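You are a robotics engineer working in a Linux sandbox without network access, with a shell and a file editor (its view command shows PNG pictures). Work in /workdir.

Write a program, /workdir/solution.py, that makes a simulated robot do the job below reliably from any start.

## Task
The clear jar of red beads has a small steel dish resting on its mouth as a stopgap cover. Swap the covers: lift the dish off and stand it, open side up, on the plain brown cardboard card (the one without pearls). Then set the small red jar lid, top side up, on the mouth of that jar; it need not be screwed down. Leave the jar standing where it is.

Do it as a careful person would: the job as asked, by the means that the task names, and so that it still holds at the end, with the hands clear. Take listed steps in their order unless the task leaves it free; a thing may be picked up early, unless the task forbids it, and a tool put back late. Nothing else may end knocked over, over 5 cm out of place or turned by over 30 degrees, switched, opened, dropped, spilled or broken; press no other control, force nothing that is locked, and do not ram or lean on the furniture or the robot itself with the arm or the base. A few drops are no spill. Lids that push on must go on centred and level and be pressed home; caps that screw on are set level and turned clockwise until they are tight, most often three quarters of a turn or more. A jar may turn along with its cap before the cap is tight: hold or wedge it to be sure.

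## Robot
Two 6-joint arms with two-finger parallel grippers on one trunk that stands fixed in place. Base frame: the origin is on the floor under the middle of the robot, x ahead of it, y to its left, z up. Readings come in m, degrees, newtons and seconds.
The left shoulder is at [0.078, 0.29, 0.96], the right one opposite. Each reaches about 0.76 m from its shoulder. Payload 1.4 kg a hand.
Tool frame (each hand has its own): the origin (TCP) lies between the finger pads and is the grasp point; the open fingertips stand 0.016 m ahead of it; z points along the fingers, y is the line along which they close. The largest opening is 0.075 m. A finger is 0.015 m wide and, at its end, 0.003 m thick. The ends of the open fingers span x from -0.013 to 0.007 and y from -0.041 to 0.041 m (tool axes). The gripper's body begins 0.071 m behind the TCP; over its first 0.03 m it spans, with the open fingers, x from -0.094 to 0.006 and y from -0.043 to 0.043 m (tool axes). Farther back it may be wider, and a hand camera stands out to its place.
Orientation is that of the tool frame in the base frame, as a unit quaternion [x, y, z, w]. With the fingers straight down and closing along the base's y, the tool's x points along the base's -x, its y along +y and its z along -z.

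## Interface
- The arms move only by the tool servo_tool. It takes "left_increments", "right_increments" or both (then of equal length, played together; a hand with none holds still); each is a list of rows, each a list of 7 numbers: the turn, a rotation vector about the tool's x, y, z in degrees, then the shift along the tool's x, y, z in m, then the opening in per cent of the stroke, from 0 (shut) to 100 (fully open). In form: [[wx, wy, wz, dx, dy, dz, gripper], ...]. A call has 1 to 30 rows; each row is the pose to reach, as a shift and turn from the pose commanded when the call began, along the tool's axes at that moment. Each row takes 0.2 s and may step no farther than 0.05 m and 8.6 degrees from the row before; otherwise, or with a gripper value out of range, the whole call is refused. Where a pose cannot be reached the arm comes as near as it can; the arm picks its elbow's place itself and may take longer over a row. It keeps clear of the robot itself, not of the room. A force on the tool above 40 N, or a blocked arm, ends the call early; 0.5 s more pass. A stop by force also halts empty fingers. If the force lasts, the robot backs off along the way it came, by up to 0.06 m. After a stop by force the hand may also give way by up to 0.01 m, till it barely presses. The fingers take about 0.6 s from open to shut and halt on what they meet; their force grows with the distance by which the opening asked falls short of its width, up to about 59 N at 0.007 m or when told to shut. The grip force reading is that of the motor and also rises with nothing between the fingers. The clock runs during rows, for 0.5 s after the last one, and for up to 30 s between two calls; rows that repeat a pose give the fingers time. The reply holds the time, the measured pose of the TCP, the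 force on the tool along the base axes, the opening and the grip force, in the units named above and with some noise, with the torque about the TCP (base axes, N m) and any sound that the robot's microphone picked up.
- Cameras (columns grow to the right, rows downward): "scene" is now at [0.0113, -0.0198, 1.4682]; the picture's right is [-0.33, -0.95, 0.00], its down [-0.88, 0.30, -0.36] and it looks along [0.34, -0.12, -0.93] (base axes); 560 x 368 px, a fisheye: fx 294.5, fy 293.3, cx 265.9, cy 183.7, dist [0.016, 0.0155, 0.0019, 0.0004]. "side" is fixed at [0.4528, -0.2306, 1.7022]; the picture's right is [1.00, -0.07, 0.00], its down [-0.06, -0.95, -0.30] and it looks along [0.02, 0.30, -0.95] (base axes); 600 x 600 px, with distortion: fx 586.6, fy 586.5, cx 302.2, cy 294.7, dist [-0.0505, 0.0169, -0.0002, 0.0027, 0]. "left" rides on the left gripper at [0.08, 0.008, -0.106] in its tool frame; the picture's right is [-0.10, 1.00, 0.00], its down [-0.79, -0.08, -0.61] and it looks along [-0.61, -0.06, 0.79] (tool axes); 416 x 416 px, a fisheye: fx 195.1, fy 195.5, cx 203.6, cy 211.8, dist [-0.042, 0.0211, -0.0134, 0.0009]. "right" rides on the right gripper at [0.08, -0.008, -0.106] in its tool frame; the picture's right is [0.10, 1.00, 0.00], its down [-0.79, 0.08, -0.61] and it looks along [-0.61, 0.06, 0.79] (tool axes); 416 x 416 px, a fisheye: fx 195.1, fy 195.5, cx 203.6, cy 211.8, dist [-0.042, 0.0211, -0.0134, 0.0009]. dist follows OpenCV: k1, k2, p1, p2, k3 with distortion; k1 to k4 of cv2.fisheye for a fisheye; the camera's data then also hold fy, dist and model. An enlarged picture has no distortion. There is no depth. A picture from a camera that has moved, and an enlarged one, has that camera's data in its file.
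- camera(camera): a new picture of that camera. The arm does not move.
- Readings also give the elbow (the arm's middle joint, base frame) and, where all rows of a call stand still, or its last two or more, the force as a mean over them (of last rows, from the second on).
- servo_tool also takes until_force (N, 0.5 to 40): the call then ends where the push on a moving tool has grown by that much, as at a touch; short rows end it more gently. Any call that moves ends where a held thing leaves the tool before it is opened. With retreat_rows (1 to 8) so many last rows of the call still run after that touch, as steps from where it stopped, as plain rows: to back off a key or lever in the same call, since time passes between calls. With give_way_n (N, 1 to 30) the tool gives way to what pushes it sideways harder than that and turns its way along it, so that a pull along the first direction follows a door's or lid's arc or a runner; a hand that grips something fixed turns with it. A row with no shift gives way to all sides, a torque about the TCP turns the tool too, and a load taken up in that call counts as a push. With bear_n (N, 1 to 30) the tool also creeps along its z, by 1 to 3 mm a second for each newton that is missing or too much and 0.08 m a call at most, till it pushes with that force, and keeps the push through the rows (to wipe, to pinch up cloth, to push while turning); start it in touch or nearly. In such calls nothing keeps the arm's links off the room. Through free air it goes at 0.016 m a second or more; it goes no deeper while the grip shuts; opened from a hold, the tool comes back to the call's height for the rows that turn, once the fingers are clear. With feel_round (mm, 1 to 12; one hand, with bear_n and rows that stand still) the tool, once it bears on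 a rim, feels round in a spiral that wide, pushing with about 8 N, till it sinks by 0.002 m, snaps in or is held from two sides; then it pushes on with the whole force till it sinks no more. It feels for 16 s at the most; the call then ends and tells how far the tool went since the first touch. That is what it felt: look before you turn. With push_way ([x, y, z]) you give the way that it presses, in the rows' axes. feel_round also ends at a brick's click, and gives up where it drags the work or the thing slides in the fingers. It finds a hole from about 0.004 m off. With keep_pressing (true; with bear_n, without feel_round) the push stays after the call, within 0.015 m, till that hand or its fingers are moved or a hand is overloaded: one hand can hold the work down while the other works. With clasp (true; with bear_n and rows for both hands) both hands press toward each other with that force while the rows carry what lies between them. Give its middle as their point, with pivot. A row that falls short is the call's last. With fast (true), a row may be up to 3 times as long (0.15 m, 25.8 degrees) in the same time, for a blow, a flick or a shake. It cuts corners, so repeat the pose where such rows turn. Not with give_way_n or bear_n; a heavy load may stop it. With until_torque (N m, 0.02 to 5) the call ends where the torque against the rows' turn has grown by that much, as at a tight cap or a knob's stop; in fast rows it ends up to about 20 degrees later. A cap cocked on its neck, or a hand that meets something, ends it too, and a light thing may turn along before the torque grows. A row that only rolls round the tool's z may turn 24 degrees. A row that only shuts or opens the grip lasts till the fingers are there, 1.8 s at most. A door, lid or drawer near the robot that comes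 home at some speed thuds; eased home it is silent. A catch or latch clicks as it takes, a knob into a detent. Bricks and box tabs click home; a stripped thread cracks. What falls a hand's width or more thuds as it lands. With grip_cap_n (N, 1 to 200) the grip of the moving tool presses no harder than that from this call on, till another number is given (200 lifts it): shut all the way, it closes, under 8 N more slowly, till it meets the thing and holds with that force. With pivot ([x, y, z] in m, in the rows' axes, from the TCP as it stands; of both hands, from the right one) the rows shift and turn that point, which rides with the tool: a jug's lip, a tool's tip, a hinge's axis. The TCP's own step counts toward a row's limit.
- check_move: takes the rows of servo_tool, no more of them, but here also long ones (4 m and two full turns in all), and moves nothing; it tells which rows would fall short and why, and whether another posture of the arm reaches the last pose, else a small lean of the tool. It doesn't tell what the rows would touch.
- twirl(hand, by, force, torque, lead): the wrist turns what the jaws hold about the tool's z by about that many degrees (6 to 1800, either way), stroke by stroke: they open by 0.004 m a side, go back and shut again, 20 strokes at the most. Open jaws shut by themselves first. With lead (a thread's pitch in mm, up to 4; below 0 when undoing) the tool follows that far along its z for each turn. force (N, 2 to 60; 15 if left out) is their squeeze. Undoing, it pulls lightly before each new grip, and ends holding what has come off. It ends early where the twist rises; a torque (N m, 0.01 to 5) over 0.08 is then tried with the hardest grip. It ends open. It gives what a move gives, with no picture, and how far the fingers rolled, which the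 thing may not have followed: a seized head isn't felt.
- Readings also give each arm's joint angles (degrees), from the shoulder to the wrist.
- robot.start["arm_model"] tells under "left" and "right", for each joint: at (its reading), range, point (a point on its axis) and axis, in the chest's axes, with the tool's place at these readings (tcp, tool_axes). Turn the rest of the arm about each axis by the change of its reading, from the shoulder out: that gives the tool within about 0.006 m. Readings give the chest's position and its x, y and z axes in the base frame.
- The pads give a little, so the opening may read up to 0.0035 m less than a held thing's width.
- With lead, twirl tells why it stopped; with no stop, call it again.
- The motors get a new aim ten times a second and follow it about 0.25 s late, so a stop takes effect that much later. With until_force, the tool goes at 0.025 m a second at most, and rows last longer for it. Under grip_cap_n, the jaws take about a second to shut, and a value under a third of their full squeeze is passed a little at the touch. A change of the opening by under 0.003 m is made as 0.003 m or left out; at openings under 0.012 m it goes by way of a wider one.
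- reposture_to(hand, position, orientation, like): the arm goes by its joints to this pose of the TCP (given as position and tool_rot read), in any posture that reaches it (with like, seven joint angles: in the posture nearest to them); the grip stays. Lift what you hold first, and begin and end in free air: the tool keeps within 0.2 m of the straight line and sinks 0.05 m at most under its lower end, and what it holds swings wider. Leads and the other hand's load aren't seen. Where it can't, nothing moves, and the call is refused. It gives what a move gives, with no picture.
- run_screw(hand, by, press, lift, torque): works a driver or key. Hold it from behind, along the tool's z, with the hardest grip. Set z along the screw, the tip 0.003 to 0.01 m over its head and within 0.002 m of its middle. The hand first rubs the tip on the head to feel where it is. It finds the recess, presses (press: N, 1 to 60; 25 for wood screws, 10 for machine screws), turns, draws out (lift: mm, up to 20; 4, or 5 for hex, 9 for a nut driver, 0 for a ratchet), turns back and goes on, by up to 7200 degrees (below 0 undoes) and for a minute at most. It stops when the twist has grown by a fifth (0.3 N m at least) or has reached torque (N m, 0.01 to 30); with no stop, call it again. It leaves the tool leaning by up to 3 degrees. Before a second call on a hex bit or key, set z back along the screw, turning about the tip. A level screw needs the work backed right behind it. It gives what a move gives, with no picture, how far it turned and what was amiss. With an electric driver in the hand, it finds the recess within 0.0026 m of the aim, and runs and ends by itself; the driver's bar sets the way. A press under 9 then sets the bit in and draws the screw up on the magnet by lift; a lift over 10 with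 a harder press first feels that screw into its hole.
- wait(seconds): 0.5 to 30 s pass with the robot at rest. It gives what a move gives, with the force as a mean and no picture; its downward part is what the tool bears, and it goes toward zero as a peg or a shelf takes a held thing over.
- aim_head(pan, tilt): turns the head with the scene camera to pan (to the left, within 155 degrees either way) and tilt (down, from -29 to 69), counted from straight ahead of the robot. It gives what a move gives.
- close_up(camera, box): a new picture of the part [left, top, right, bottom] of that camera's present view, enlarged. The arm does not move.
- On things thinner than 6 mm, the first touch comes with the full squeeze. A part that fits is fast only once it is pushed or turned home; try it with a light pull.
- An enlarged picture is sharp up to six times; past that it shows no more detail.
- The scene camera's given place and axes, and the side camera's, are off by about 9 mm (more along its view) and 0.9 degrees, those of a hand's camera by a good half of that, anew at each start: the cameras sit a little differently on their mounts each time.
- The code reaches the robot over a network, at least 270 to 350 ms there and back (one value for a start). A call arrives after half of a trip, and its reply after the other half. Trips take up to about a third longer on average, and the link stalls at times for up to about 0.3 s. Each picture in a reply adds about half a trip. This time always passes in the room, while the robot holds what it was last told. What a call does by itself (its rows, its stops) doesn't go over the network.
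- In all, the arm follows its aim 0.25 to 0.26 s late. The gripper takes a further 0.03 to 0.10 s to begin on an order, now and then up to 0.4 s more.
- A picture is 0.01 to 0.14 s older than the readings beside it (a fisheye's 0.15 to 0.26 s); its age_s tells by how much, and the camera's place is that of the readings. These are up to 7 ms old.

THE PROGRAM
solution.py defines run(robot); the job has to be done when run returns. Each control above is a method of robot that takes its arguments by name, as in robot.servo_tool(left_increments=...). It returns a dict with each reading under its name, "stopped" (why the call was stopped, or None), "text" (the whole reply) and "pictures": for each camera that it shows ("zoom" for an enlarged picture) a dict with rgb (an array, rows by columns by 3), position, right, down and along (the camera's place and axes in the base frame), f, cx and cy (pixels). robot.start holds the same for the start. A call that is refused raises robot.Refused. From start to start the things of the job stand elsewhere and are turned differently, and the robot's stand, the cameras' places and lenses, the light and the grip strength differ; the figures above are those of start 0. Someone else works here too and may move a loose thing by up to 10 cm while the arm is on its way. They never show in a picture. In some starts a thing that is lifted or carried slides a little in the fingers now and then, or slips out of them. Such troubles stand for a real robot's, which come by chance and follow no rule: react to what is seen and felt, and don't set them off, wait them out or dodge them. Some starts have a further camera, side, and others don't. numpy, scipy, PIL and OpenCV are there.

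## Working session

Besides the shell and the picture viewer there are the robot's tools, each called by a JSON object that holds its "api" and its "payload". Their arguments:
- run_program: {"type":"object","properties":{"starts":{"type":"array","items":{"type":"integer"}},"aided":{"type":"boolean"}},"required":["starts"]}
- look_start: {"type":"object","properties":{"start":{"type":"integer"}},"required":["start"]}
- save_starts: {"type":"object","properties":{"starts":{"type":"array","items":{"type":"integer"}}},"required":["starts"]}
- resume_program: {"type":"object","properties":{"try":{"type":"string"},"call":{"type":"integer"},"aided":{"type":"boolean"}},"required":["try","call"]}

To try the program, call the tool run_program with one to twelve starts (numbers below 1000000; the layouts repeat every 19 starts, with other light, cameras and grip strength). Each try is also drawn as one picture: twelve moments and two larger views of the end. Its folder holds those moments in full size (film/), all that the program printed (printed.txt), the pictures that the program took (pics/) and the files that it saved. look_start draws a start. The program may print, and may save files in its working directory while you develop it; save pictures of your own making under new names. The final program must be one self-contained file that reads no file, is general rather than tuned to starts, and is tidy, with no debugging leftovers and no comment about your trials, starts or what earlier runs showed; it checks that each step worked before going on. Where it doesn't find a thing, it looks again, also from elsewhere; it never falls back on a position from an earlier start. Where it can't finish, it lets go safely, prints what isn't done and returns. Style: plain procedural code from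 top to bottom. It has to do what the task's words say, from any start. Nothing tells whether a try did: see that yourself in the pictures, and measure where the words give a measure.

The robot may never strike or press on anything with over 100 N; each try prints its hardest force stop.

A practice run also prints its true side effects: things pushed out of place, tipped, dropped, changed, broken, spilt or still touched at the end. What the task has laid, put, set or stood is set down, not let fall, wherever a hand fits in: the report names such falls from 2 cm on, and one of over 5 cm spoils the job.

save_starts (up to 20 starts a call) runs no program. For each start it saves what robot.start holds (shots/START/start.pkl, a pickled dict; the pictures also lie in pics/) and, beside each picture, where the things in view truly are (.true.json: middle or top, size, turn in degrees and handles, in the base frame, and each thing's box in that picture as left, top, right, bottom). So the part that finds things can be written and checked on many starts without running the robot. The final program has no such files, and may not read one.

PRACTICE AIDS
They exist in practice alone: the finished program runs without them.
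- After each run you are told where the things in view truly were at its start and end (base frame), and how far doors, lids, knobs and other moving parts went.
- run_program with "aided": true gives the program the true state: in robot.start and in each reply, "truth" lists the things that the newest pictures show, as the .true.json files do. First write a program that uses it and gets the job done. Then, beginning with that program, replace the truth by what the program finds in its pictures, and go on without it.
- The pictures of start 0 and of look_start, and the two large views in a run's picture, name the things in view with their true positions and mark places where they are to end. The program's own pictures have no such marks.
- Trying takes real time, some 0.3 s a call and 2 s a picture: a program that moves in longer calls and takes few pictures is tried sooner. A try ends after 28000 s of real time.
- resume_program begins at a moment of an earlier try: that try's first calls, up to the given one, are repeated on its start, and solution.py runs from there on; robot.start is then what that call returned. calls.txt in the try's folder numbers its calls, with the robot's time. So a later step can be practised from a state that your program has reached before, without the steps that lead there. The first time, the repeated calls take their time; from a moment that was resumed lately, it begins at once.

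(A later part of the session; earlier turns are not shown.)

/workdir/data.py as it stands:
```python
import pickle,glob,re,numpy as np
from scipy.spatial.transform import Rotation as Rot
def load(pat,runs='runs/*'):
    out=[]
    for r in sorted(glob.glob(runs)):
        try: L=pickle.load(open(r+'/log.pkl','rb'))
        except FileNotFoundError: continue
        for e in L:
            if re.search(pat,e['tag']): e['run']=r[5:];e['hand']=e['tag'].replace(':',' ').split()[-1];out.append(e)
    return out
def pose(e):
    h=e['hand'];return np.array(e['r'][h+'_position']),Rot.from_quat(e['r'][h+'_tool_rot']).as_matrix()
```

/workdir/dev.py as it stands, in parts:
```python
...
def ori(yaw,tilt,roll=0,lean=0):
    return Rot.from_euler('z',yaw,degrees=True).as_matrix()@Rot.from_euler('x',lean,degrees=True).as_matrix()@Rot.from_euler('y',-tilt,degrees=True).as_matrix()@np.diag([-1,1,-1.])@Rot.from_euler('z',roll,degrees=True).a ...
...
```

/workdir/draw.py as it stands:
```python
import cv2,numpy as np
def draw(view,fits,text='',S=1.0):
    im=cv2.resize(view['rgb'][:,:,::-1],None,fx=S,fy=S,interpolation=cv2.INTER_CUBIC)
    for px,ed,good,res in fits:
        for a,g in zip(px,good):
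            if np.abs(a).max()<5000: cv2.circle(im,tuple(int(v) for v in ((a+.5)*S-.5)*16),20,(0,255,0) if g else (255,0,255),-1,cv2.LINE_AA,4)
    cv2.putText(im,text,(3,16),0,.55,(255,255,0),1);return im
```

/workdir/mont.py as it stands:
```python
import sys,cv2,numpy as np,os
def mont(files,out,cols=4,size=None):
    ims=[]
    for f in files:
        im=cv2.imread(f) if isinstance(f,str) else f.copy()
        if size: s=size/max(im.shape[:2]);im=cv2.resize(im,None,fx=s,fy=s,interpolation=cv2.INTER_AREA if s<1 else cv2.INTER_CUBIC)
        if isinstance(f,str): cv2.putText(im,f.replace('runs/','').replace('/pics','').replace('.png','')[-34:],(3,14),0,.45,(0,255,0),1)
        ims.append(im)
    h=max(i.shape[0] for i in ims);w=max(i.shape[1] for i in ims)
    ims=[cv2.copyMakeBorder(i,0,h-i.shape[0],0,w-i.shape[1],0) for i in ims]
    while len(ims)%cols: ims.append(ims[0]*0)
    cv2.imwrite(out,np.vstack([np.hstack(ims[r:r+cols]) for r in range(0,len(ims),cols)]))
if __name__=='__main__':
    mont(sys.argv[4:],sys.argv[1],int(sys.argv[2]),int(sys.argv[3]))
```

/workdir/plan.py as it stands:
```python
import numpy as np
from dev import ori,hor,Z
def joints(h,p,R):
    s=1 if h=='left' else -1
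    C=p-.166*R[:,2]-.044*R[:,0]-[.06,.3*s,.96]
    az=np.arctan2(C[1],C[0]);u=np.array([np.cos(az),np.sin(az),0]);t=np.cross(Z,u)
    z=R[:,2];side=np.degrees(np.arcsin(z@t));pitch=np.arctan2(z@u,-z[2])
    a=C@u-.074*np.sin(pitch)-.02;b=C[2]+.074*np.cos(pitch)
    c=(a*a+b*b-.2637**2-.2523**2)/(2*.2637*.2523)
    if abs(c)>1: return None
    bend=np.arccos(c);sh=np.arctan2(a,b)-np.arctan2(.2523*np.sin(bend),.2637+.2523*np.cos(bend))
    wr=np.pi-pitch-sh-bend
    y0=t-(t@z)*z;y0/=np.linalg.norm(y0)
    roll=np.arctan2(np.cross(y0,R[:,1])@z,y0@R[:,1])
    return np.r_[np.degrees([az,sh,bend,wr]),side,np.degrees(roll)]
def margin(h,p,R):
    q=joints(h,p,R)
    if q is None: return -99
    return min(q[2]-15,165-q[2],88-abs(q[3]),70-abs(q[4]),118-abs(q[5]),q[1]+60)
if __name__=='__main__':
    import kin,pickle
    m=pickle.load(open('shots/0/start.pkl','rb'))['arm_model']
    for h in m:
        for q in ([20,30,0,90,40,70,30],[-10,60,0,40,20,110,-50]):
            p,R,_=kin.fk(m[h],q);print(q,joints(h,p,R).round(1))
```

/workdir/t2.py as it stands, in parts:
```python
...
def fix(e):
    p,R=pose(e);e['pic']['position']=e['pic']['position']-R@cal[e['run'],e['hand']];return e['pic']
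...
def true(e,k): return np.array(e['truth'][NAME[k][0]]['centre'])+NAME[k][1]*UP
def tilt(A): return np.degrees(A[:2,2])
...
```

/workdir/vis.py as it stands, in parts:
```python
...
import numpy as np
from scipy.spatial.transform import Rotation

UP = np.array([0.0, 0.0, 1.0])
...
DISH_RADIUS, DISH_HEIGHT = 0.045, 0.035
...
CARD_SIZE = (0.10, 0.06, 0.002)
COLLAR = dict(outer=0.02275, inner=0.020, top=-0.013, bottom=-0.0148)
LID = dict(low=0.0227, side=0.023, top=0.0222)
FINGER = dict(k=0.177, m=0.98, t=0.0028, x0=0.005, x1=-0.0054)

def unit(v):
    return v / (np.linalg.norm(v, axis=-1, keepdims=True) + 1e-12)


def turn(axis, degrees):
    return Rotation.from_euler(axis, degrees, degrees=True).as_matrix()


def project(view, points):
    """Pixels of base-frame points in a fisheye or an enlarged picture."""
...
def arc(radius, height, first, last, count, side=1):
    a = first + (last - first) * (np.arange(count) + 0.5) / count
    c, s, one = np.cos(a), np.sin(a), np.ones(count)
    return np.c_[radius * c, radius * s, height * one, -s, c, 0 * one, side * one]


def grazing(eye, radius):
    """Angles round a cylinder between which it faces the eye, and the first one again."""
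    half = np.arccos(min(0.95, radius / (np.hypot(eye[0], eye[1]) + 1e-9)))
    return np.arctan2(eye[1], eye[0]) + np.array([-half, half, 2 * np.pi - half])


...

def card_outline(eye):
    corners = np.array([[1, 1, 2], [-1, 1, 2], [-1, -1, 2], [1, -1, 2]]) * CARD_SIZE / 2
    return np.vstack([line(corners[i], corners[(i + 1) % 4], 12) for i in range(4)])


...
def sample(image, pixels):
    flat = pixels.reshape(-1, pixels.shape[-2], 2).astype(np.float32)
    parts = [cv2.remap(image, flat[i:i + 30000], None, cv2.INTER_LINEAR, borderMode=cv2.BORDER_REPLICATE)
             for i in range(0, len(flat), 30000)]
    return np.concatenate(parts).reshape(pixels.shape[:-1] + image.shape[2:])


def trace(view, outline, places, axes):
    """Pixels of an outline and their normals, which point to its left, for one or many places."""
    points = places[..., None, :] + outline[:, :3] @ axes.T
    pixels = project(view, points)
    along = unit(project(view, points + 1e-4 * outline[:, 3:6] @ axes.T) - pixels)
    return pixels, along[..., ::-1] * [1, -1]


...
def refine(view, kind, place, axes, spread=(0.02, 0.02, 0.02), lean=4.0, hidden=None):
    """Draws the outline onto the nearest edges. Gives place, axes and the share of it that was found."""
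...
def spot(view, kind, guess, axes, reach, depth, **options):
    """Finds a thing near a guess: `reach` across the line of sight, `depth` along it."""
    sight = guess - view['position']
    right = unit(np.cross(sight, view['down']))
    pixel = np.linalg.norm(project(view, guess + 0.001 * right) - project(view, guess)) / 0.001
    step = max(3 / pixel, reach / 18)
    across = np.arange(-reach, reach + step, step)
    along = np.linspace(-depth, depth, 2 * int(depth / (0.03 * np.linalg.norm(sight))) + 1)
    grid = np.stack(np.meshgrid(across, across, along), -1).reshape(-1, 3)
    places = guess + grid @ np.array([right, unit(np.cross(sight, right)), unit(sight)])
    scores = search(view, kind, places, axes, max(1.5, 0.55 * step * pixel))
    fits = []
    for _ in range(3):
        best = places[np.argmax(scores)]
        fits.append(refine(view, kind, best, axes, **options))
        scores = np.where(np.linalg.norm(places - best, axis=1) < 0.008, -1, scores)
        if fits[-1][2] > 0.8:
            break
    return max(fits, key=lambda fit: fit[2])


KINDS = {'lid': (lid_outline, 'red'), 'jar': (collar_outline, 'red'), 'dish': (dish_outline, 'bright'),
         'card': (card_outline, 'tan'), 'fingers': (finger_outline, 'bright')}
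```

View /workdir/pics/m.png

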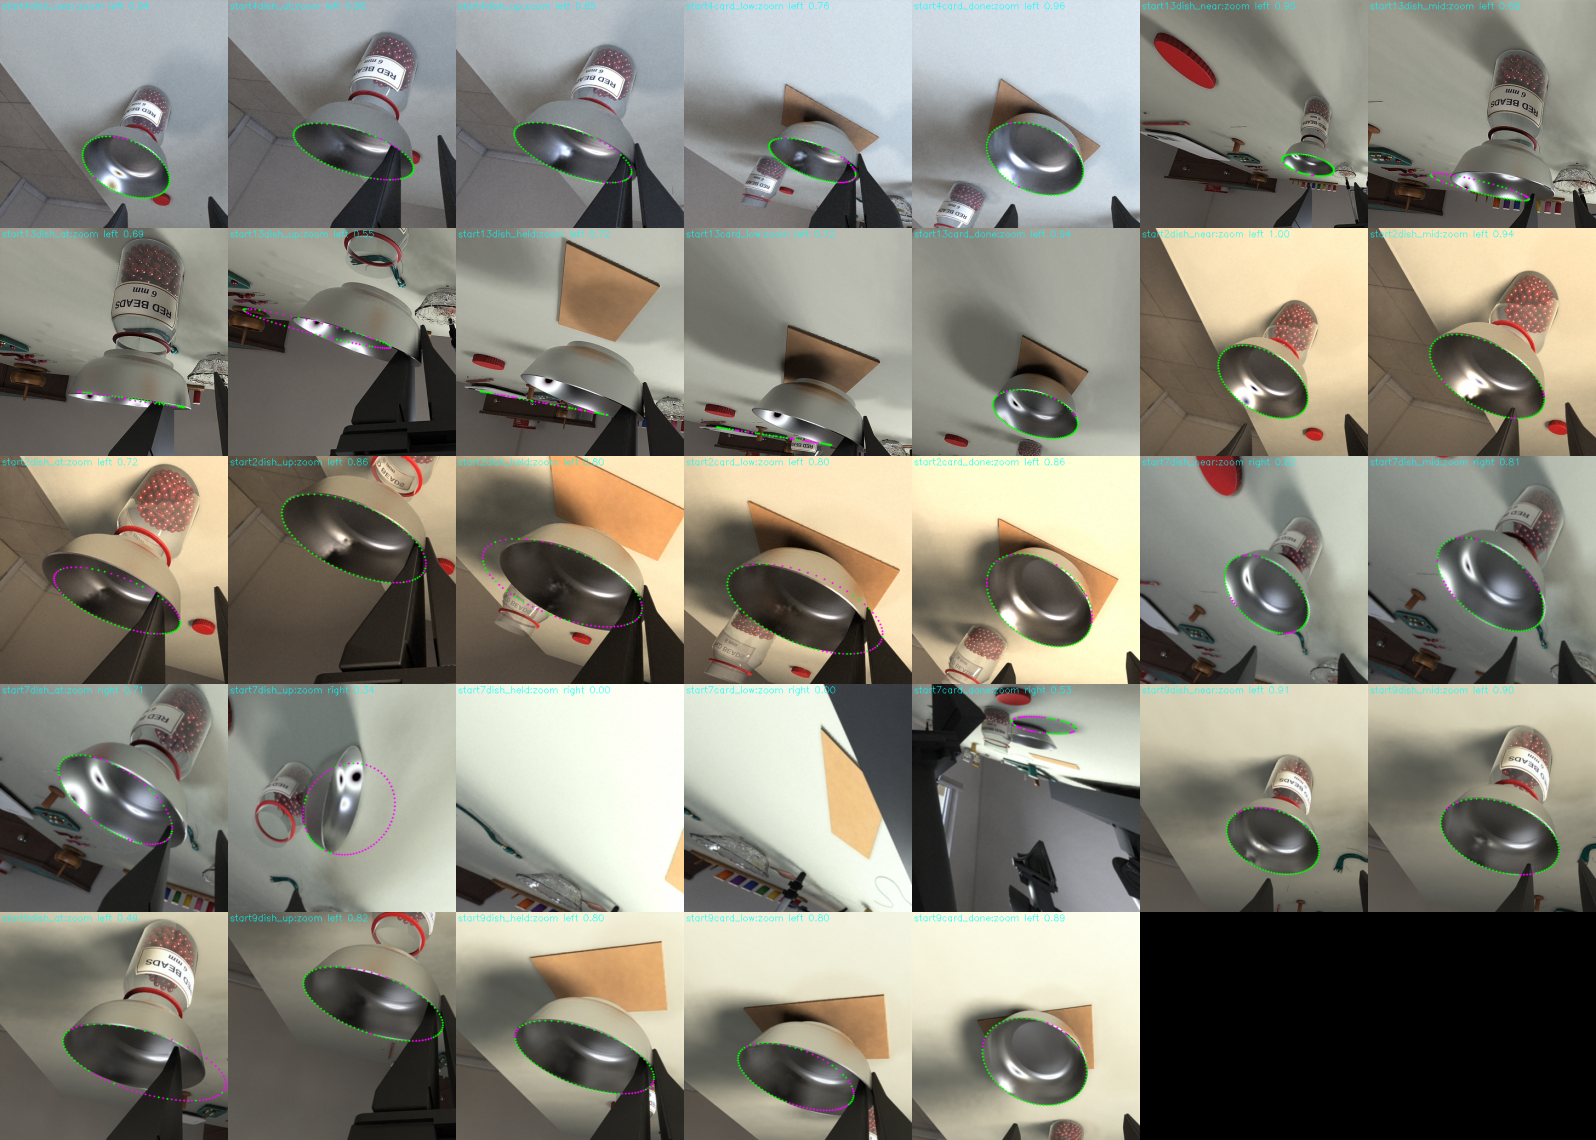

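```bash
cd /workdir; python - <<'E'
s=open('vis.py').read()
a=s.index('def grazing');b=s.index('def card_outline')
s=s[:a]+'''def silhouette(profile, eye, count, side=1):
    """Outline of a round convex thing, given as (radius, height) pairs, as seen from the eye."""
    points = np.vstack([arc(r, z, 0, 2 * np.pi, 120)[:, :3] for r, z in profile])
    ahead = unit(-eye)
    right = unit(np.cross(ahead, [1e-3, 2e-3, 1]))
    flat = (points - eye) @ np.array([right, np.cross(right, ahead)]).T / ((points - eye) @ ahead)[:, None]
    ring = ConvexHull(flat).vertices
    ring = np.r_[ring, ring[0]]
    way = np.r_[0, np.cumsum(np.linalg.norm(np.diff(flat[ring], axis=0), axis=1))]
    marks = np.linspace(0, way[-1], count, endpoint=False)
    piece = np.searchsorted(way, marks, 'right') - 1
    start, span = points[ring[piece]], points[ring[piece + 1]] - points[ring[piece]]
    share = (marks - way[piece]) / np.diff(way)[piece]
    return np.c_[start + share[:, None] * span, unit(span), np.full(count, side)]


def lid_outline(eye):
    return silhouette(LID_PROFILE, eye, 90)


def collar_outline(eye):
    near = np.arctan2(eye[1], eye[0])
    (outer, bottom), (_, top) = COLLAR_PROFILE
    return np.r_[silhouette(COLLAR_PROFILE, eye, 80), arc(NECK[0], top, near - 1.2, near + 1.2, 18, -1),
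                 arc(NECK[0], bottom, near + 1.9, near + 4.4, 18, -1)]


def dish_outline(eye):
    wall = silhouette(DISH_PROFILE, eye, 70, 0)
    if eye[2] < DISH_HEIGHT:
        return wall
    return np.r_[arc(*DISH_PROFILE[-1], 0, 2 * np.pi, 70, 0), wall[wall[:, 2] < DISH_HEIGHT - 0.002]]


'''+s[b:]
s=s.replace("from scipy.spatial.transform","from scipy.spatial import ConvexHull\nfrom scipy.spatial.transform")
a=s.index('COLLAR = ');b=s.index('FINGER = ')
s=s[:a]+'''DISH_PROFILE = [(0.0265, 0), (0.032, 0.005), (0.0365, 0.009), (0.039, 0.013), (0.0407, 0.018), (0.045, 0.035)]
LID_PROFILE = [(0.0227, 0), (0.023, 0.0005), (0.023, 0.012), (0.0222, 0.013)]
COLLAR_PROFILE = [(0.02275, -0.0148), (0.02275, -0.013)]
NECK = [0.020]
'''+s[b:]
s=s.replace("    return max(fits, key=lambda fit: fit[2])","    best = max(fits, key=lambda fit: fit[2])\n    view['last'] = lasts[[f is best for f in fits].index(True)]\n    return best").replace("    fits = []\n","    fits = []\n    lasts = []\n").replace("        scores = np.where(np","        lasts.append(view['last'])\n        scores = np.where(np")
open('vis.py','w').write(s)
E
cat > t3.py <<'E'
from t2 import *
from scipy.optimize import minimize
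E=[e for e in load('^(dish_(near|mid|at|up|held)|card_low|card_done):zoom [lr]') if 'start7' not in e['run']]
G=[]
for e in E:
    v=fix(e);T=true(e,'dish')
    off={'4':[1,-10,3],'13':[8,-8,13],'2':[5,-8,-3],'9':[1,-5,5]}[e['run'].split('start')[1]]
    fits=[spot(v,'dish',T+np.array(off)/1000,A0,.012,.012,lean=6) for A0 in (np.eye(3),turn('x',5),turn('x',-5),turn('y',5),turn('y',-5))]
    q,A,s=max(fits,key=lambda f:f[2]);e['fit']=(q,A)
    if s>.6: G.append(e)
print(len(G),len(E))
# residual per height
for it in range(3):
    Zs=[];Rs=[]
    for e in G:
        q,A,s=refine(e['pic'],'dish',*e['fit'],lean=6);e['fit']=(q,A)
        o=dish_outline((e['pic']['position']-q)@A);px,nr=trace(e['pic'],o,q,A)
        rgb=cv2.GaussianBlur(np.sqrt(e['pic']['rgb'].astype(np.float32)/255),(0,0),1);off=np.arange(-6,6.1,.5)
        st=np.linalg.norm(np.gradient(sample(rgb,px[:,None]+off[:,None]*nr[:,None]),axis=1),axis=2);m=off[st.argmax(1)]
        rad=unit(o[:,:3]*[1,1,0])*1e-3;k=((project(e['pic'],q+(o[:,:3]+rad)@A.T)-px)*nr).sum(1)
        ok=(np.abs(k)>.8)&(st.max(1)>.006);Zs+=list(o[ok,2]);Rs+=list(m[ok]/k[ok])
    Zs,Rs=np.array(Zs),np.array(Rs)
    for i,(r,z) in enumerate(DISH_PROFILE[:-1]):
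        w=np.abs(Zs-z)<.002;d=np.median(Rs[w]) if w.sum()>5 else 0;DISH_PROFILE[i]=(round(r+d/1000,4),z)
    print(DISH_PROFILE,[(z,round(np.median(Rs[np.abs(Zs-z/1000)<.002]),1)) for z in range(2,36,4)])
ims=[]
for e in E:
    q,A,s=refine(e['pic'],'dish',*e['fit'],lean=6);print(e['run'][4:],e['tag'].split(':')[0],(q-true(e,'dish'))*1000,tilt(A),round(s,2))
    if '13' in e['run'] or 'at' in e['tag']: ims.append(draw(e['pic'],[e['pic']['last']],e['run'][4:]+e['tag']+' %.2f'%s))
mont(ims,'pics/m.png',5,320)
E
python t3.py
```

```text
23 26
[(np.float64(0.0273), 0), (np.float64(0.0322), 0.005), (np.float64(0.0359), 0.009), (np.float64(0.0388), 0.013), (np.float64(0.0406), 0.018), (0.045, 0.035)] [(2, np.float64(0.4)), (6, np.float64(-0.3)), (10, np.float64(-0.5)), (14, np.float64(-0.2)), (18, np.float64(-0.1)), (22, np.float64(-0.3)), (26, np.float64(-0.4)), (30, np.float64(-0.3)), (34, np.float64(0.0))]
[(np.float64(0.0273), 0), (np.float64(0.0318), 0.005), (np.float64(0.0357), 0.009), (np.float64(0.0388), 0.013), (np.float64(0.0406), 0.018), (0.045, 0.035)] [(2, np.float64(0.0)), (6, np.float64(-0.6)), (10, np.float64(-0.2)), (14, np.float64(0.0)), (18, np.float64(0.0)), (22, np.float64(-0.1)), (26, np.float64(-0.4)), (30, np.float64(-0.3)), (34, np.float64(0.0))]
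[(np.float64(0.0273), 0), (np.float64(0.0311), 0.005), (np.float64(0.0355), 0.009), (np.float64(0.0388), 0.013), (np.float64(0.0406), 0.018), (0.045, 0.035)] [(2, np.float64(0.0)), (6, np.float64(-0.6)), (10, np.float64(0.0)), (14, np.float64(0.0)), (18, np.float64(0.0)), (22, np.float64(-0.2)), (26, np.float64(-0.2)), (30, np.float64(-0.3)), (34, np.float64(0.0))]
start4 dish_near [  0.1 -11.4   3.9] [1.2 0.8] 0.91
start4 dish_at [ 2.3 -9.3  3.9] [0.7 1.2] 0.83
start4 dish_up [ 1.1 -8.2  3.3] [ 2.  -3.8] 0.89
start4 card_low [ 3.5 -4.5  1.7] [ 0.6 -2.3] 0.83
start4 card_done [ 2.5 -5.3  1.7] [0.9 0.6] 0.91
start13 dish_near [ 9.1 -7.8 14.2] [-2.1  4.4] 0.91
start13 dish_mid [ 8.4 -5.5 14.4] [-2.5  4.3] 0.83
start13 dish_at [ 7.2 -3.9 14.5] [-2.4  4.3] 0.86
start13 dish_up [15.2 -2.9  9. ] [-1.1 -7.2] 0.52
start13 dish_held [-0.5 -2.8 12.9] [-2.2  1. ] 0.56
start13 card_low [ 5.1 -3.5  9.9] [-9.  -4.2] 0.72
start13 card_done [  6.3 -10.6  10. ] [-1.5  3.2] 0.88
start2 dish_near [ 6.9 -8.4 -3.2] [-3.9 -1.8] 0.92
start2 dish_mid [ 5.  -9.3 -3.3] [-4.  -1.6] 0.91
start2 dish_at [ 3.  -9.9 -2.8] [-4.1 -1.4] 0.79
start2 dish_up [ 3.  -9.9 -2.8] [-1.6  1.2] 0.86
start2 dish_held [ 4.2 -2.2 -4.5] [-3.7 -0.2] 0.85
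start2 card_low [ 3.9 -2.6 -3.9] [-3.8 -0.2] 0.88
start2 card_done [ 7.9  2.4 -4.1] [-3.  -3.2] 0.9
start9 dish_near [ 0.1 -7.   5. ] [2.2 3.9] 0.84
start9 dish_mid [ 0.7 -5.9  4.9] [2.3 3.9] 0.84
start9 dish_at [ 2.  -3.4  5. ] [2.4 4.3] 0.78
start9 dish_up [ 4.5 -8.4  2.3] [1.6 0.2] 0.74
start9 dish_held [ 1.7 -4.7  4.1] [ 0.7 -0.9] 0.83
start9 card_low [ 0.2 -5.8  3.8] [ 0.6 -0.9] 0.83
start9 card_done [ -2.5 -11.5   3.9] [2.5 3.8] 0.88
```

View /workdir/pics/m.png

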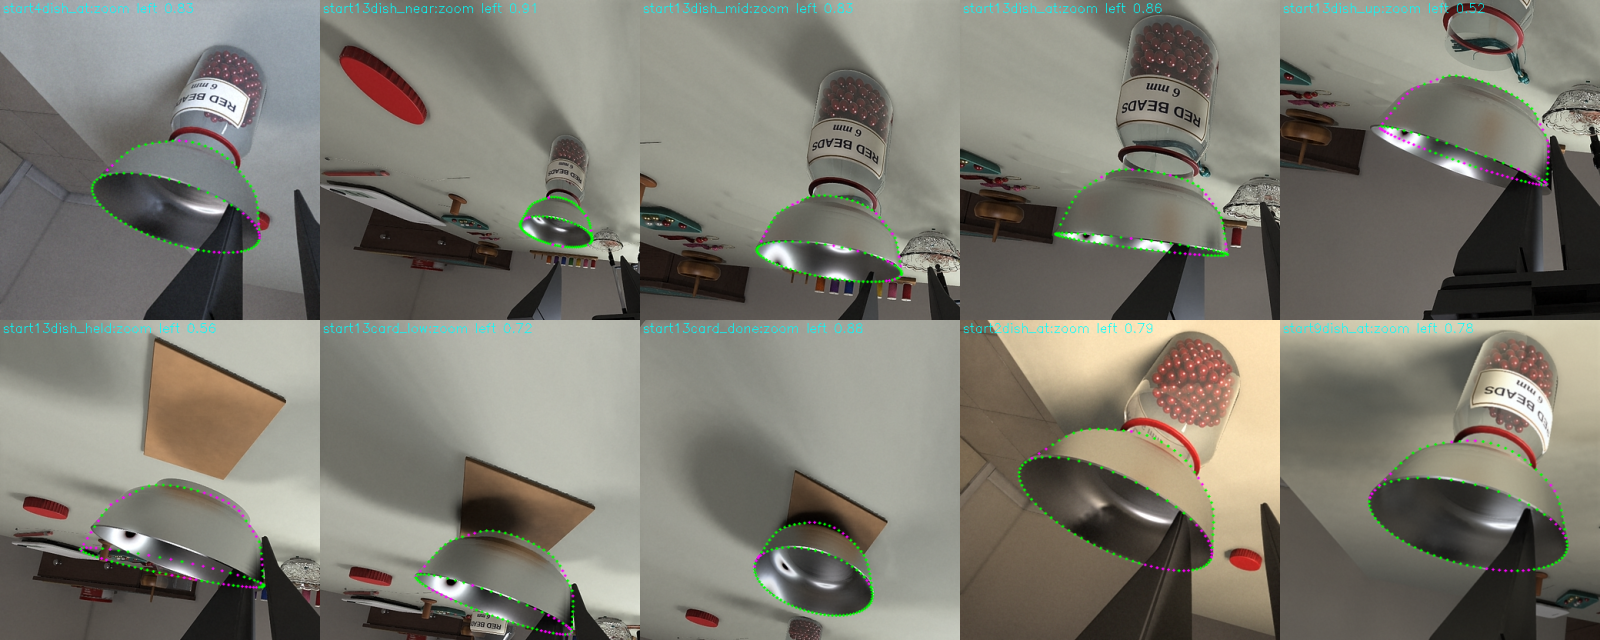

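```bash
cd /workdir; python - <<'E'
s=open('vis.py').read()
import re
s=re.sub(r'DISH_PROFILE = .*','DISH_PROFILE = [(0.027, 0), (0.0355, 0.009), (0.0388, 0.013), (0.0405, 0.018), (0.0448, 0.035)]',s)
s+='''

def cover(view, kind, place, axes, grow=5):
    """Mask of the part of the picture that a thing hides."""
    pixels, _ = trace(view, KINDS[kind][0]((view['position'] - place) @ axes), place, axes)
    mask = np.zeros(view['rgb'].shape[:2], np.uint8)
    cv2.fillConvexPoly(mask, cv2.convexHull(np.clip(pixels, -3000, 3000).astype(np.int32)), 255)
    return cv2.dilate(mask, np.ones((2 * grow + 1,) * 2, np.uint8))
'''
open('vis.py','w').write(s)
E
cat > t4.py <<'E'
from t2 import *
ims=[];RES={'lid':[],'jar':[]}
for run in ('004_start4','008_start2','008_start9'):
    lid=jar=None
    for e in load('^(jar_|done)','runs/'+run):
        if 'scene' in e['tag']: continue
        v=fix(e);p,R=pose(e)
        if lid is None: l=spot(v,'lid',true(e,'lid'),np.eye(3),.025,.025,lean=6);LA=l[1]
        else: l=spot(v,'lid',p+R@lid[0] if 'done' not in e['tag'] else last,R@lid[1],.006,.006,lean=6)
        f1=v['last'];lid=((l[0]-p)@R,R.T@l[1]);last=l[0]
        hid=cover(v,'lid',*l[:2])
        if jar is None: j=spot(v,'jar',true(e,'jar'),np.eye(3),.025,.025,lean=6,hidden=hid)
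        else: j=spot(v,'jar',jar[0],jar[1],.004,.004,lean=3,hidden=hid)
        f2=v['last'];jar=j
        u=unit((j[0]-v['position'])*[1,1,0]);B=np.array([u,np.cross(UP,u),UP])
        rel=j[1].T@(l[0]-j[0]);rel=B@rel;T=B@(true(e,'lid')-true(e,'jar'))
        print(run[4:],e['tag'][:8],rel*1000,'true',T*1000,'jar tilt',tilt(j[1]),'lid tilt',np.degrees(B@j[1].T@l[1][:,2])[:2],e['truth']['jar lid']['tilt'],round(l[2],2),round(j[2],2),'hand',lid[0]*1000)
        if e['tag'][:6] in('jar_1:','jar_6:','done:z'): ims.append(draw(v,[f1,f2],run+e['tag'],1.25))
mont(ims,'pics/m.png',3)
E
python t4.py
```

```text
start4 done:rig [118.5   3.2 -97.6] true [ 96.2   2.2 -88.5] jar tilt [ 0.7 -1.4] lid tilt [6.7 4.7] 180 0.84 0.94 hand [-36.6  12.3 178.5]
start4 done:zoo [120.3   4.4 -94.1] true [ 96.2   1.5 -88.5] jar tilt [0.2 0.4] lid tilt [5.2 3.8] 180 0.74 0.98 hand [-37.5  12.1 176.6]
start2 jar_high [-2.8 -4.9 39.4] true [-2.7 -4.7 38.5] jar tilt [ 1.6 -2.3] lid tilt [ 1.7 -0.3] 2 0.88 0.98 hand [ 4.8  0.3 18.9]
start2 jar_0:zo [-0.9 -5.2 24.8] true [-0.7 -5.6 24.5] jar tilt [ 1.7 -2.1] lid tilt [0.4 0. ] 1 0.88 0.99 hand [ 4.8 -0.5 18.4]
start2 jar_1:zo [-1.2 -1.5 19.2] true [-1.5 -1.3 19.5] jar tilt [ 1.7 -2.2] lid tilt [0.5 0.1] 1 0.88 0.97 hand [ 4.8 -0.2 18.6]
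start2 jar_2:zo [-1.2 -1.  15. ] true [-1.5 -1.3 14.5] jar tilt [ 1.8 -2.1] lid tilt [0.4 0.1] 1 0.87 0.98 hand [ 5.1 -0.2 18.6]
start2 jar_3:zo [ 0.5 -0.8 10.2] true [ 0.7 -0.8 10.5] jar tilt [ 1.8 -2. ] lid tilt [0.4 0.1] 1 0.81 0.97 hand [ 5.1 -0.2 18.3]
start2 jar_4:zo [ 2.1 -0.5  7.2] true [ 1.4 -0.1  7.5] jar tilt [ 1.9 -2. ] lid tilt [0.2 0.1] 1 0.83 0.98 hand [ 4.8 -0.3 18.5]
start2 jar_5:zo [ 0.9 -0.3  3.5] true [ 0.7 -0.8  3.5] jar tilt [ 1.7 -2. ] lid tilt [0.3 0. ] 1 0.89 0.97 hand [ 4.9 -0.1 18.6]
start2 jar_6:zo [ 0.1  0.1 -2.5] true [ 0.   0.  -2.5] jar tilt [ 1.2 -2.3] lid tilt [ 1.  -0.1] 1 0.9 0.97 hand [ 4.8 -0.3 18.9]
start2 jar_7:zo [ 0.1 -0.2 -5.6] true [ 0.   0.  -5.5] jar tilt [ 1.2 -2.5] lid tilt [0.9 0. ] 1 0.91 0.98 hand [ 5.  -0.1 18.8]
start2 jar_8:zo [ 1.  -0.1 -7.6] true [ 0.7  0.7 -6.5] jar tilt [ 1.6 -2.2] lid tilt [0.5 0.1] 1 0.9 0.98 hand [ 5.1 -0.5 18.3]
start2 jar_9:zo [ 1.2 -0.1 -7.6] true [ 0.7  0.7 -6.5] jar tilt [ 1.6 -2.2] lid tilt [0.4 0.2] 1 0.9 0.98 hand [ 5.  -0.4 18.5]
start2 jar_10:z [ 1.  -0.1 -7.5] true [ 0.7  0.7 -6.5] jar tilt [ 1.5 -2.2] lid tilt [0.4 0.1] 1 0.91 0.98 hand [ 5.  -0.1 18.2]
start2 jar_11:z [ 1.1 -0.1 -7.6] true [ 0.7  0.7 -6.5] jar tilt [ 1.4 -2.3] lid tilt [0.4 0.1] 1 0.89 0.98 hand [ 5.  -0.2 18.2]
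start2 done:zoo [-0.2 -0.1 -6.6] true [ 0.   0.  -6.5] jar tilt [ 1.8 -2.5] lid tilt [0.1 0.1] 0 0.93 0.98 hand [13.3  0.1 41.2]
start9 jar_high [-0.2  2.6 36.3] true [ 0.7  2.1 35.5] jar tilt [ 3.6 -0.1] lid tilt [ 1.7 -0.5] 2 0.94 0.97 hand [ 8.9  1.4 22.7]
start9 jar_0:zo [ 2.5  2.3 23.9] true [ 2.8  2.9 23.5] jar tilt [ 3.5 -0.1] lid tilt [ 0.6 -0.3] 1 0.78 0.97 hand [ 8.8  0.8 22.6]
start9 jar_1:zo [-1.7  2.8 15.4] true [-0.1  2.8 14.5] jar tilt [ 3.5 -0.2] lid tilt [ 1.4 -0.4] 1 0.91 0.97 hand [ 8.8  1.  21.9]
start9 jar_2:zo [-1.   2.5 13.3] true [-0.1  2.8 12.5] jar tilt [ 3.6 -0.1] lid tilt [ 1.  -0.2] 1 0.84 0.97 hand [ 9.   0.6 22.4]
start9 jar_3:zo [-0.2  1.8 11.1] true [ 0.7  2.1 10.5] jar tilt [3.7 0.1] lid tilt [ 0.4 -0.3] 1 0.86 0.97 hand [ 8.7  1.  22.7]
start9 jar_4:zo [0.  0.7 8.7] true [0.7 0.7 8.5] jar tilt [3.9 0.1] lid tilt [ 0.1 -0.2] 1 0.81 0.95 hand [ 9.4  1.1 22.5]
start9 jar_5:zo [-0.5 -0.4  4.8] true [0.  0.  4.5] jar tilt [3.7 0. ] lid tilt [ 0.  -0.1] 1 0.77 0.96 hand [ 8.5  0.9 22.7]
start9 jar_6:zo [-0.4 -0.7  4.2] true [ 0.7 -0.7  3.5] jar tilt [3.8 0.1] lid tilt [-0.1 -0.2] 0 0.83 1.0 hand [ 9.2  1.  22. ]
start9 jar_7:zo [-0.2 -1.   0.3] true [ 0.7 -0.7  0.5] jar tilt [ 3.7 -0. ] lid tilt [0.1 0. ] 0 0.8 0.94 hand [ 9.1  0.9 22. ]
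start9 jar_8:zo [ 3.  -1.2  0.6] true [ 3.5 -0.7  0.5] jar tilt [3.9 0.1] lid tilt [-0.9  0. ] 1 0.86 0.9 hand [ 9.1  1.  22. ]
start9 jar_9:zo [ 4.6 -1.5  0.6] true [ 5.  -0.7  0.5] jar tilt [3.9 0.1] lid tilt [-1.8  0.2] 1 0.84 0.92 hand [ 8.7  1.  22.7]
start9 jar_10:z [ 4.4 -1.4  1.1] true [ 5.  -0.7  0.5] jar tilt [4.  0.1] lid tilt [-2.4  0.1] 2 0.82 0.96 hand [ 9.2  1.2 22. ]
start9 jar_11:z [ 5.1 -1.5  1.2] true [ 5.  -0.7  1.5] jar tilt [4.  0.1] lid tilt [-3.4  0.2] 3 0.8 0.96 hand [ 9.   1.  22.5]
start9 jar_12:z [ 5.3 -1.6  1.1] true [ 5.  -2.1  1.5] jar tilt [ 3.6 -0.2] lid tilt [-3.3  0.3] 3 0.79 0.95 hand [ 9.   0.8 22.9]
start9 jar_13:z [ 5.  -1.6  0.2] true [ 2.8 -1.4  0.5] jar tilt [ 2.  -1.5] lid tilt [-0.9  0.1] 3 0.76 0.94 hand [ 9.1  0.8 22.7]
start9 jar_14:z [ 4.9 -1.6  0.1] true [ 2.1 -0.7  0.5] jar tilt [ 1.4 -1.9] lid tilt [-0.7 -0.2] 3 0.76 0.94 hand [ 8.9  0.8 22.4]
start9 jar_15:z [ 5.  -1.6  0.1] true [ 2.8 -1.4  0.5] jar tilt [ 1.3 -1.9] lid tilt [-0.7 -0.2] 3 0.8 0.95 hand [ 8.8  0.9 22.7]
```

View /workdir/pics/m.png

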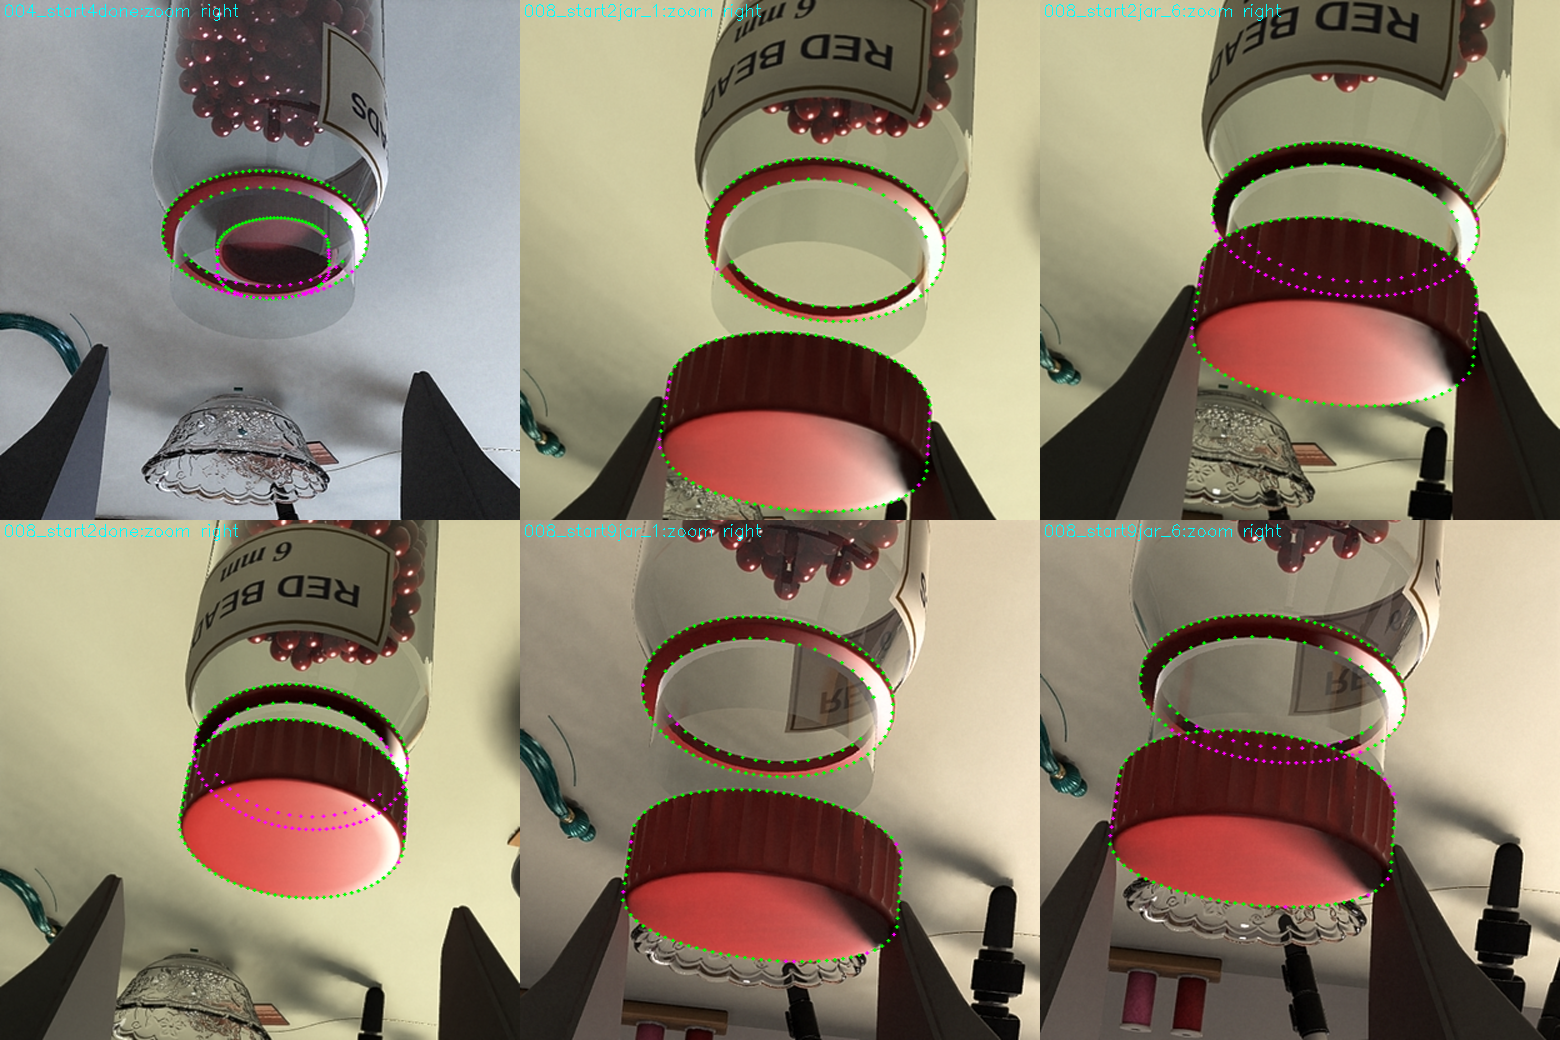

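```bash
cd /workdir; python - <<'E'
import re,numpy as np
np.set_printoptions(precision=1,suppress=True)
for r in('008_start2','008_start9'):
    last=None
    for l in open('runs/%s/notes.txt'%r):
        if 'lead' not in l: continue
        a=[np.array(x.split(),float) for x in re.findall(r'\[([^\]]*)\]',l.split('lead')[1])]
        lead,p=a[0],a[1]*1000
        u=(p-[60,-300,0])*[1,1,0];u/=np.linalg.norm(u);B=np.array([u,np.cross([0,0,1],u),[0,0,1]])
        if last is not None: print(r,l.split()[0],'dcmd',B@(p+lead-last[0]-last[1]),'moved',B@(p-last[0]),'lead',B@lead)
        last=(p,lead)
E
head -40 runs/007_start13/printed.txt | cut -c1-150
```

```text
008_start2 1 dcmd [ 0.1  4.  -4. ] moved [-1.   3.6 -5.4] lead [-0.3 -0.4 -5.5]
008_start2 2 dcmd [ 1.  1. -4.] moved [ 0.3  1.  -4. ] lead [ 0.4 -0.4 -5.5]
008_start2 3 dcmd [ 1.  1. -4.] moved [ 1.6  0.  -5. ] lead [-0.2  0.5 -4.5]
008_start2 4 dcmd [-0.5  0.5 -4. ] moved [ 1.2  0.7 -2.9] lead [-1.8  0.3 -5.6]
008_start2 5 dcmd [-1.  0. -4.] moved [-0.9 -0.3 -3.9] lead [-1.9  0.7 -5.7]
008_start2 6 dcmd [-0.5  0.5 -4. ] moved [-1.2  0.7 -5.5] lead [-1.2  0.5 -4.2]
008_start2 7 dcmd [ 0. -0. -4.] moved [ 1.4 -0.  -2.7] lead [-2.6  0.6 -5.5]
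008_start2 8 dcmd [-0.  0. -4.] moved [-0.1  0.4 -1.7] lead [-2.6  0.2 -7.8]
008_start2 9 dcmd [-0.  0. -4.] moved [ 0.1 -0.1 -0.2] lead [ -2.7   0.4 -11.6]
008_start2 10 dcmd [-0.  0. -4.] moved [ 0.   0.3 -0.2] lead [ -2.7   0.1 -15.4]
008_start2 11 dcmd [-0.  0. -4.] moved [-0.2  0.2 -0.5] lead [ -2.5  -0.1 -18.9]
008_start9 1 dcmd [-1.8 -2.1 -4. ] moved [-3.2 -1.2 -8.6] lead [ 0.8 -0.1  0.3]
008_start9 2 dcmd [ 0.1 -2.  -4. ] moved [ 0.2 -1.3 -1.7] lead [ 0.7 -0.8 -2. ]
008_start9 3 dcmd [ 0.1 -2.  -4. ] moved [ 0.4 -1.  -2.3] lead [ 0.5 -1.8 -3.7]
008_start9 4 dcmd [-0.4 -1.5 -4. ] moved [ 0.6 -1.  -2.3] lead [-0.4 -2.3 -5.4]
008_start9 5 dcmd [-0.5 -0.5 -4. ] moved [-1.1 -0.9 -3.9] lead [ 0.2 -1.9 -5.5]
008_start9 6 dcmd [ 0. -0. -4.] moved [ 1.1 -0.3 -1.2] lead [-0.9 -1.6 -8.3]
008_start9 7 dcmd [-0.5  0.5 -4. ] moved [ 0.2 -0.1 -3.8] lead [-1.6 -1.1 -8.5]
008_start9 8 dcmd [-0.5  0.5 -4. ] moved [ 2.8  0.1 -0.1] lead [ -4.9  -0.8 -12.4]
008_start9 9 dcmd [-2.5  0.3 -4. ] moved [ 0.6 -0.1 -0.2] lead [ -8.   -0.4 -16.2]
008_start9 10 dcmd [-3.5  0.2 -4. ] moved [0.1 0.1 0. ] lead [-11.6  -0.2 -20.2]
008_start9 11 dcmd [-3.5  0.2  0. ] moved [-0.2  0.3  0.1] lead [-14.9  -0.3 -20.3]
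008_start9 12 dcmd [-3.5  0.2 -0. ] moved [-1.2  0.1  0.2] lead [-17.2  -0.1 -20.5]
008_start9 13 dcmd [-3.6  1.2  0. ] moved [-3.7  0.6 -0.2] lead [-17.    0.5 -20.3]
008_start9 14 dcmd [-2.   0.8  0. ] moved [-0.8  1.1 -0.2] lead [-18.3   0.3 -20.1]
008_start9 15 dcmd [-1.5  0.4  0. ] moved [-0.7 -0.2  0.2] lead [-19.1   0.9 -20.3]
```

```bash
cd /workdir; python - <<'E'
import json,glob,numpy as np
from plan import *
def az(h,p): return np.degrees(np.arctan2(p[1]-(.3 if h=='left' else -.3),p[0]-.06))
def bend(h,c,tilt,extra=0):
    b=[]
    for y in az(h,c)+np.array([-10,0,10]):
        R=ori(y,tilt);q=joints(h,c+.011*Z-.009*R[:,2],R);b.append(-1 if q is None else q[2])
    return max(b)
LAY={}
for s in range(19):
    T={}
    for f in glob.glob('shots/%d/pics/*.true.json'%s):
        d=json.load(open(f));d=d if isinstance(d,list) else d.get('things',d)
        for t in d: T[t['name']]=t
    LAY[s]=T
    J=np.array(T['red bead jar']['centre'])*[1,1,0]+.848*Z;L=np.array(T['jar lid']['centre'])*[1,1,0]+.76*Z
    tp=[t['centre'][:2] for n,t in T.items() if 'tripod' in n or 'stand' in n]
    print(s,'J',J[:2],'L',L[:2],'C',T['plain winding card']['centre'][:2],tp,' '.join('%s%d:%d/%d'%(h[0],t,bend(h,L,t),bend(h,J,t+6)) for h in('left','right') for t in(35,45)))
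import pickle;pickle.dump(LAY,open('lay.pkl','wb'));print(list(LAY[0]))
E
```

```text
0 J [0.576 0.026] L [ 0.706 -0.157] C [0.428, 0.139] [] l35:-1/58 l45:-1/75 r35:-1/46 r45:31/65
1 J [ 0.501 -0.037] L [ 0.612 -0.179] C [0.463, 0.166] [] l35:-1/70 l45:-1/85 r35:62/84 r45:78/97
2 J [0.363 0.011] L [ 0.572 -0.148] C [0.327, 0.157] [[0.564, 0.329], [0.601, 0.368]] l35:-1/110 l45:3/122 r35:75/107 r45:88/118
3 J [0.481 0.058] L [ 0.544 -0.119] C [0.26, 0.068] [[0.6, 0.294], [0.636, 0.333]] l35:7/93 l45:45/105 r35:81/71 r45:93/85
4 J [0.412 0.019] L [ 0.569 -0.145] C [0.364, 0.2] [[0.564, 0.329], [0.601, 0.368]] l35:-1/102 l45:15/114 r35:75/96 r45:89/108
5 J [0.53  0.033] L [ 0.599 -0.193] C [0.406, 0.098] [[0.67, 0.294]] l35:-1/75 l45:-1/89 r35:69/62 r45:83/78
6 J [0.419 0.065] L [ 0.566 -0.013] C [0.25, 0.274] [[0.564, 0.4], [0.601, 0.439], [0.586, 0.494]] l35:48/108 l45:66/119 r35:55/85 r45:72/98
7 J [ 0.51  -0.084] L [ 0.526 -0.195] C [0.275, 0.186] [[0.6, 0.294]] l35:-1/55 l45:6/72 r35:93/89 r45:105/101
8 J [ 0.532 -0.086] L [ 0.68  -0.185] C [0.474, 0.19] [[0.67, 0.294]] l35:-1/46 l45:-1/65 r35:23/83 r45:50/96
9 J [0.486 0.075] L [ 0.596 -0.054] C [0.354, 0.137] [[0.6, 0.365], [0.636, 0.403]] l35:-1/94 l45:44/106 r35:51/65 r45:69/81
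10 J [0.568 0.119] L [ 0.646 -0.009] C [0.298, 0.321] [[0.635, 0.471]] l35:-1/76 l45:30/90 r35:-1/-1 r45:36/42
11 J [0.399 0.034] L [ 0.56  -0.136] C [0.333, 0.182] [[0.564, 0.329], [0.601, 0.368]] l35:-1/107 l45:29/119 r35:77/95 r45:91/107
12 J [ 0.465 -0.04 ] L [ 0.551 -0.056] C [0.412, 0.281] [[0.6, 0.364], [0.636, 0.403]] l35:42/79 l45:62/93 r35:69/94 r45:83/106
13 J [0.654 0.031] L [ 0.6   -0.149] C [0.52, 0.148] [] l35:-1/6 l45:-1/46 r35:64/-1 r45:79/26
14 J [0.453 0.084] L [ 0.578 -0.012] C [0.319, 0.248] [[0.635, 0.4], [0.672, 0.439]] l35:43/103 l45:62/114 r35:50/72 r45:67/86
15 J [ 0.509 -0.059] L [ 0.627 -0.203] C [0.436, 0.021] [[0.6, 0.294], [0.636, 0.332]] l35:-1/62 l45:-1/78 r35:58/85 r45:74/98
16 J [0.549 0.052] L [ 0.633 -0.018] C [0.37, 0.268] [[0.635, 0.4], [0.672, 0.439]] l35:-1/73 l45:36/87 r35:11/50 r45:46/68
17 J [0.45  0.071] L [ 0.633 -0.138] C [0.405, 0.245] [[0.635, 0.329], [0.672, 0.368]] l35:-1/102 l45:-1/113 r35:48/76 r45:66/90
18 J [0.577 0.184] L [0.628 0.048] C [0.344, 0.163] [] l35:31/79 l45:55/92 r35:-1/-1 r45:27/-1
['steel dish', 'plain winding card', 'jar lid', 'red bead jar', 'teal floss reel', 'teal floss', 'winder spindle']
```

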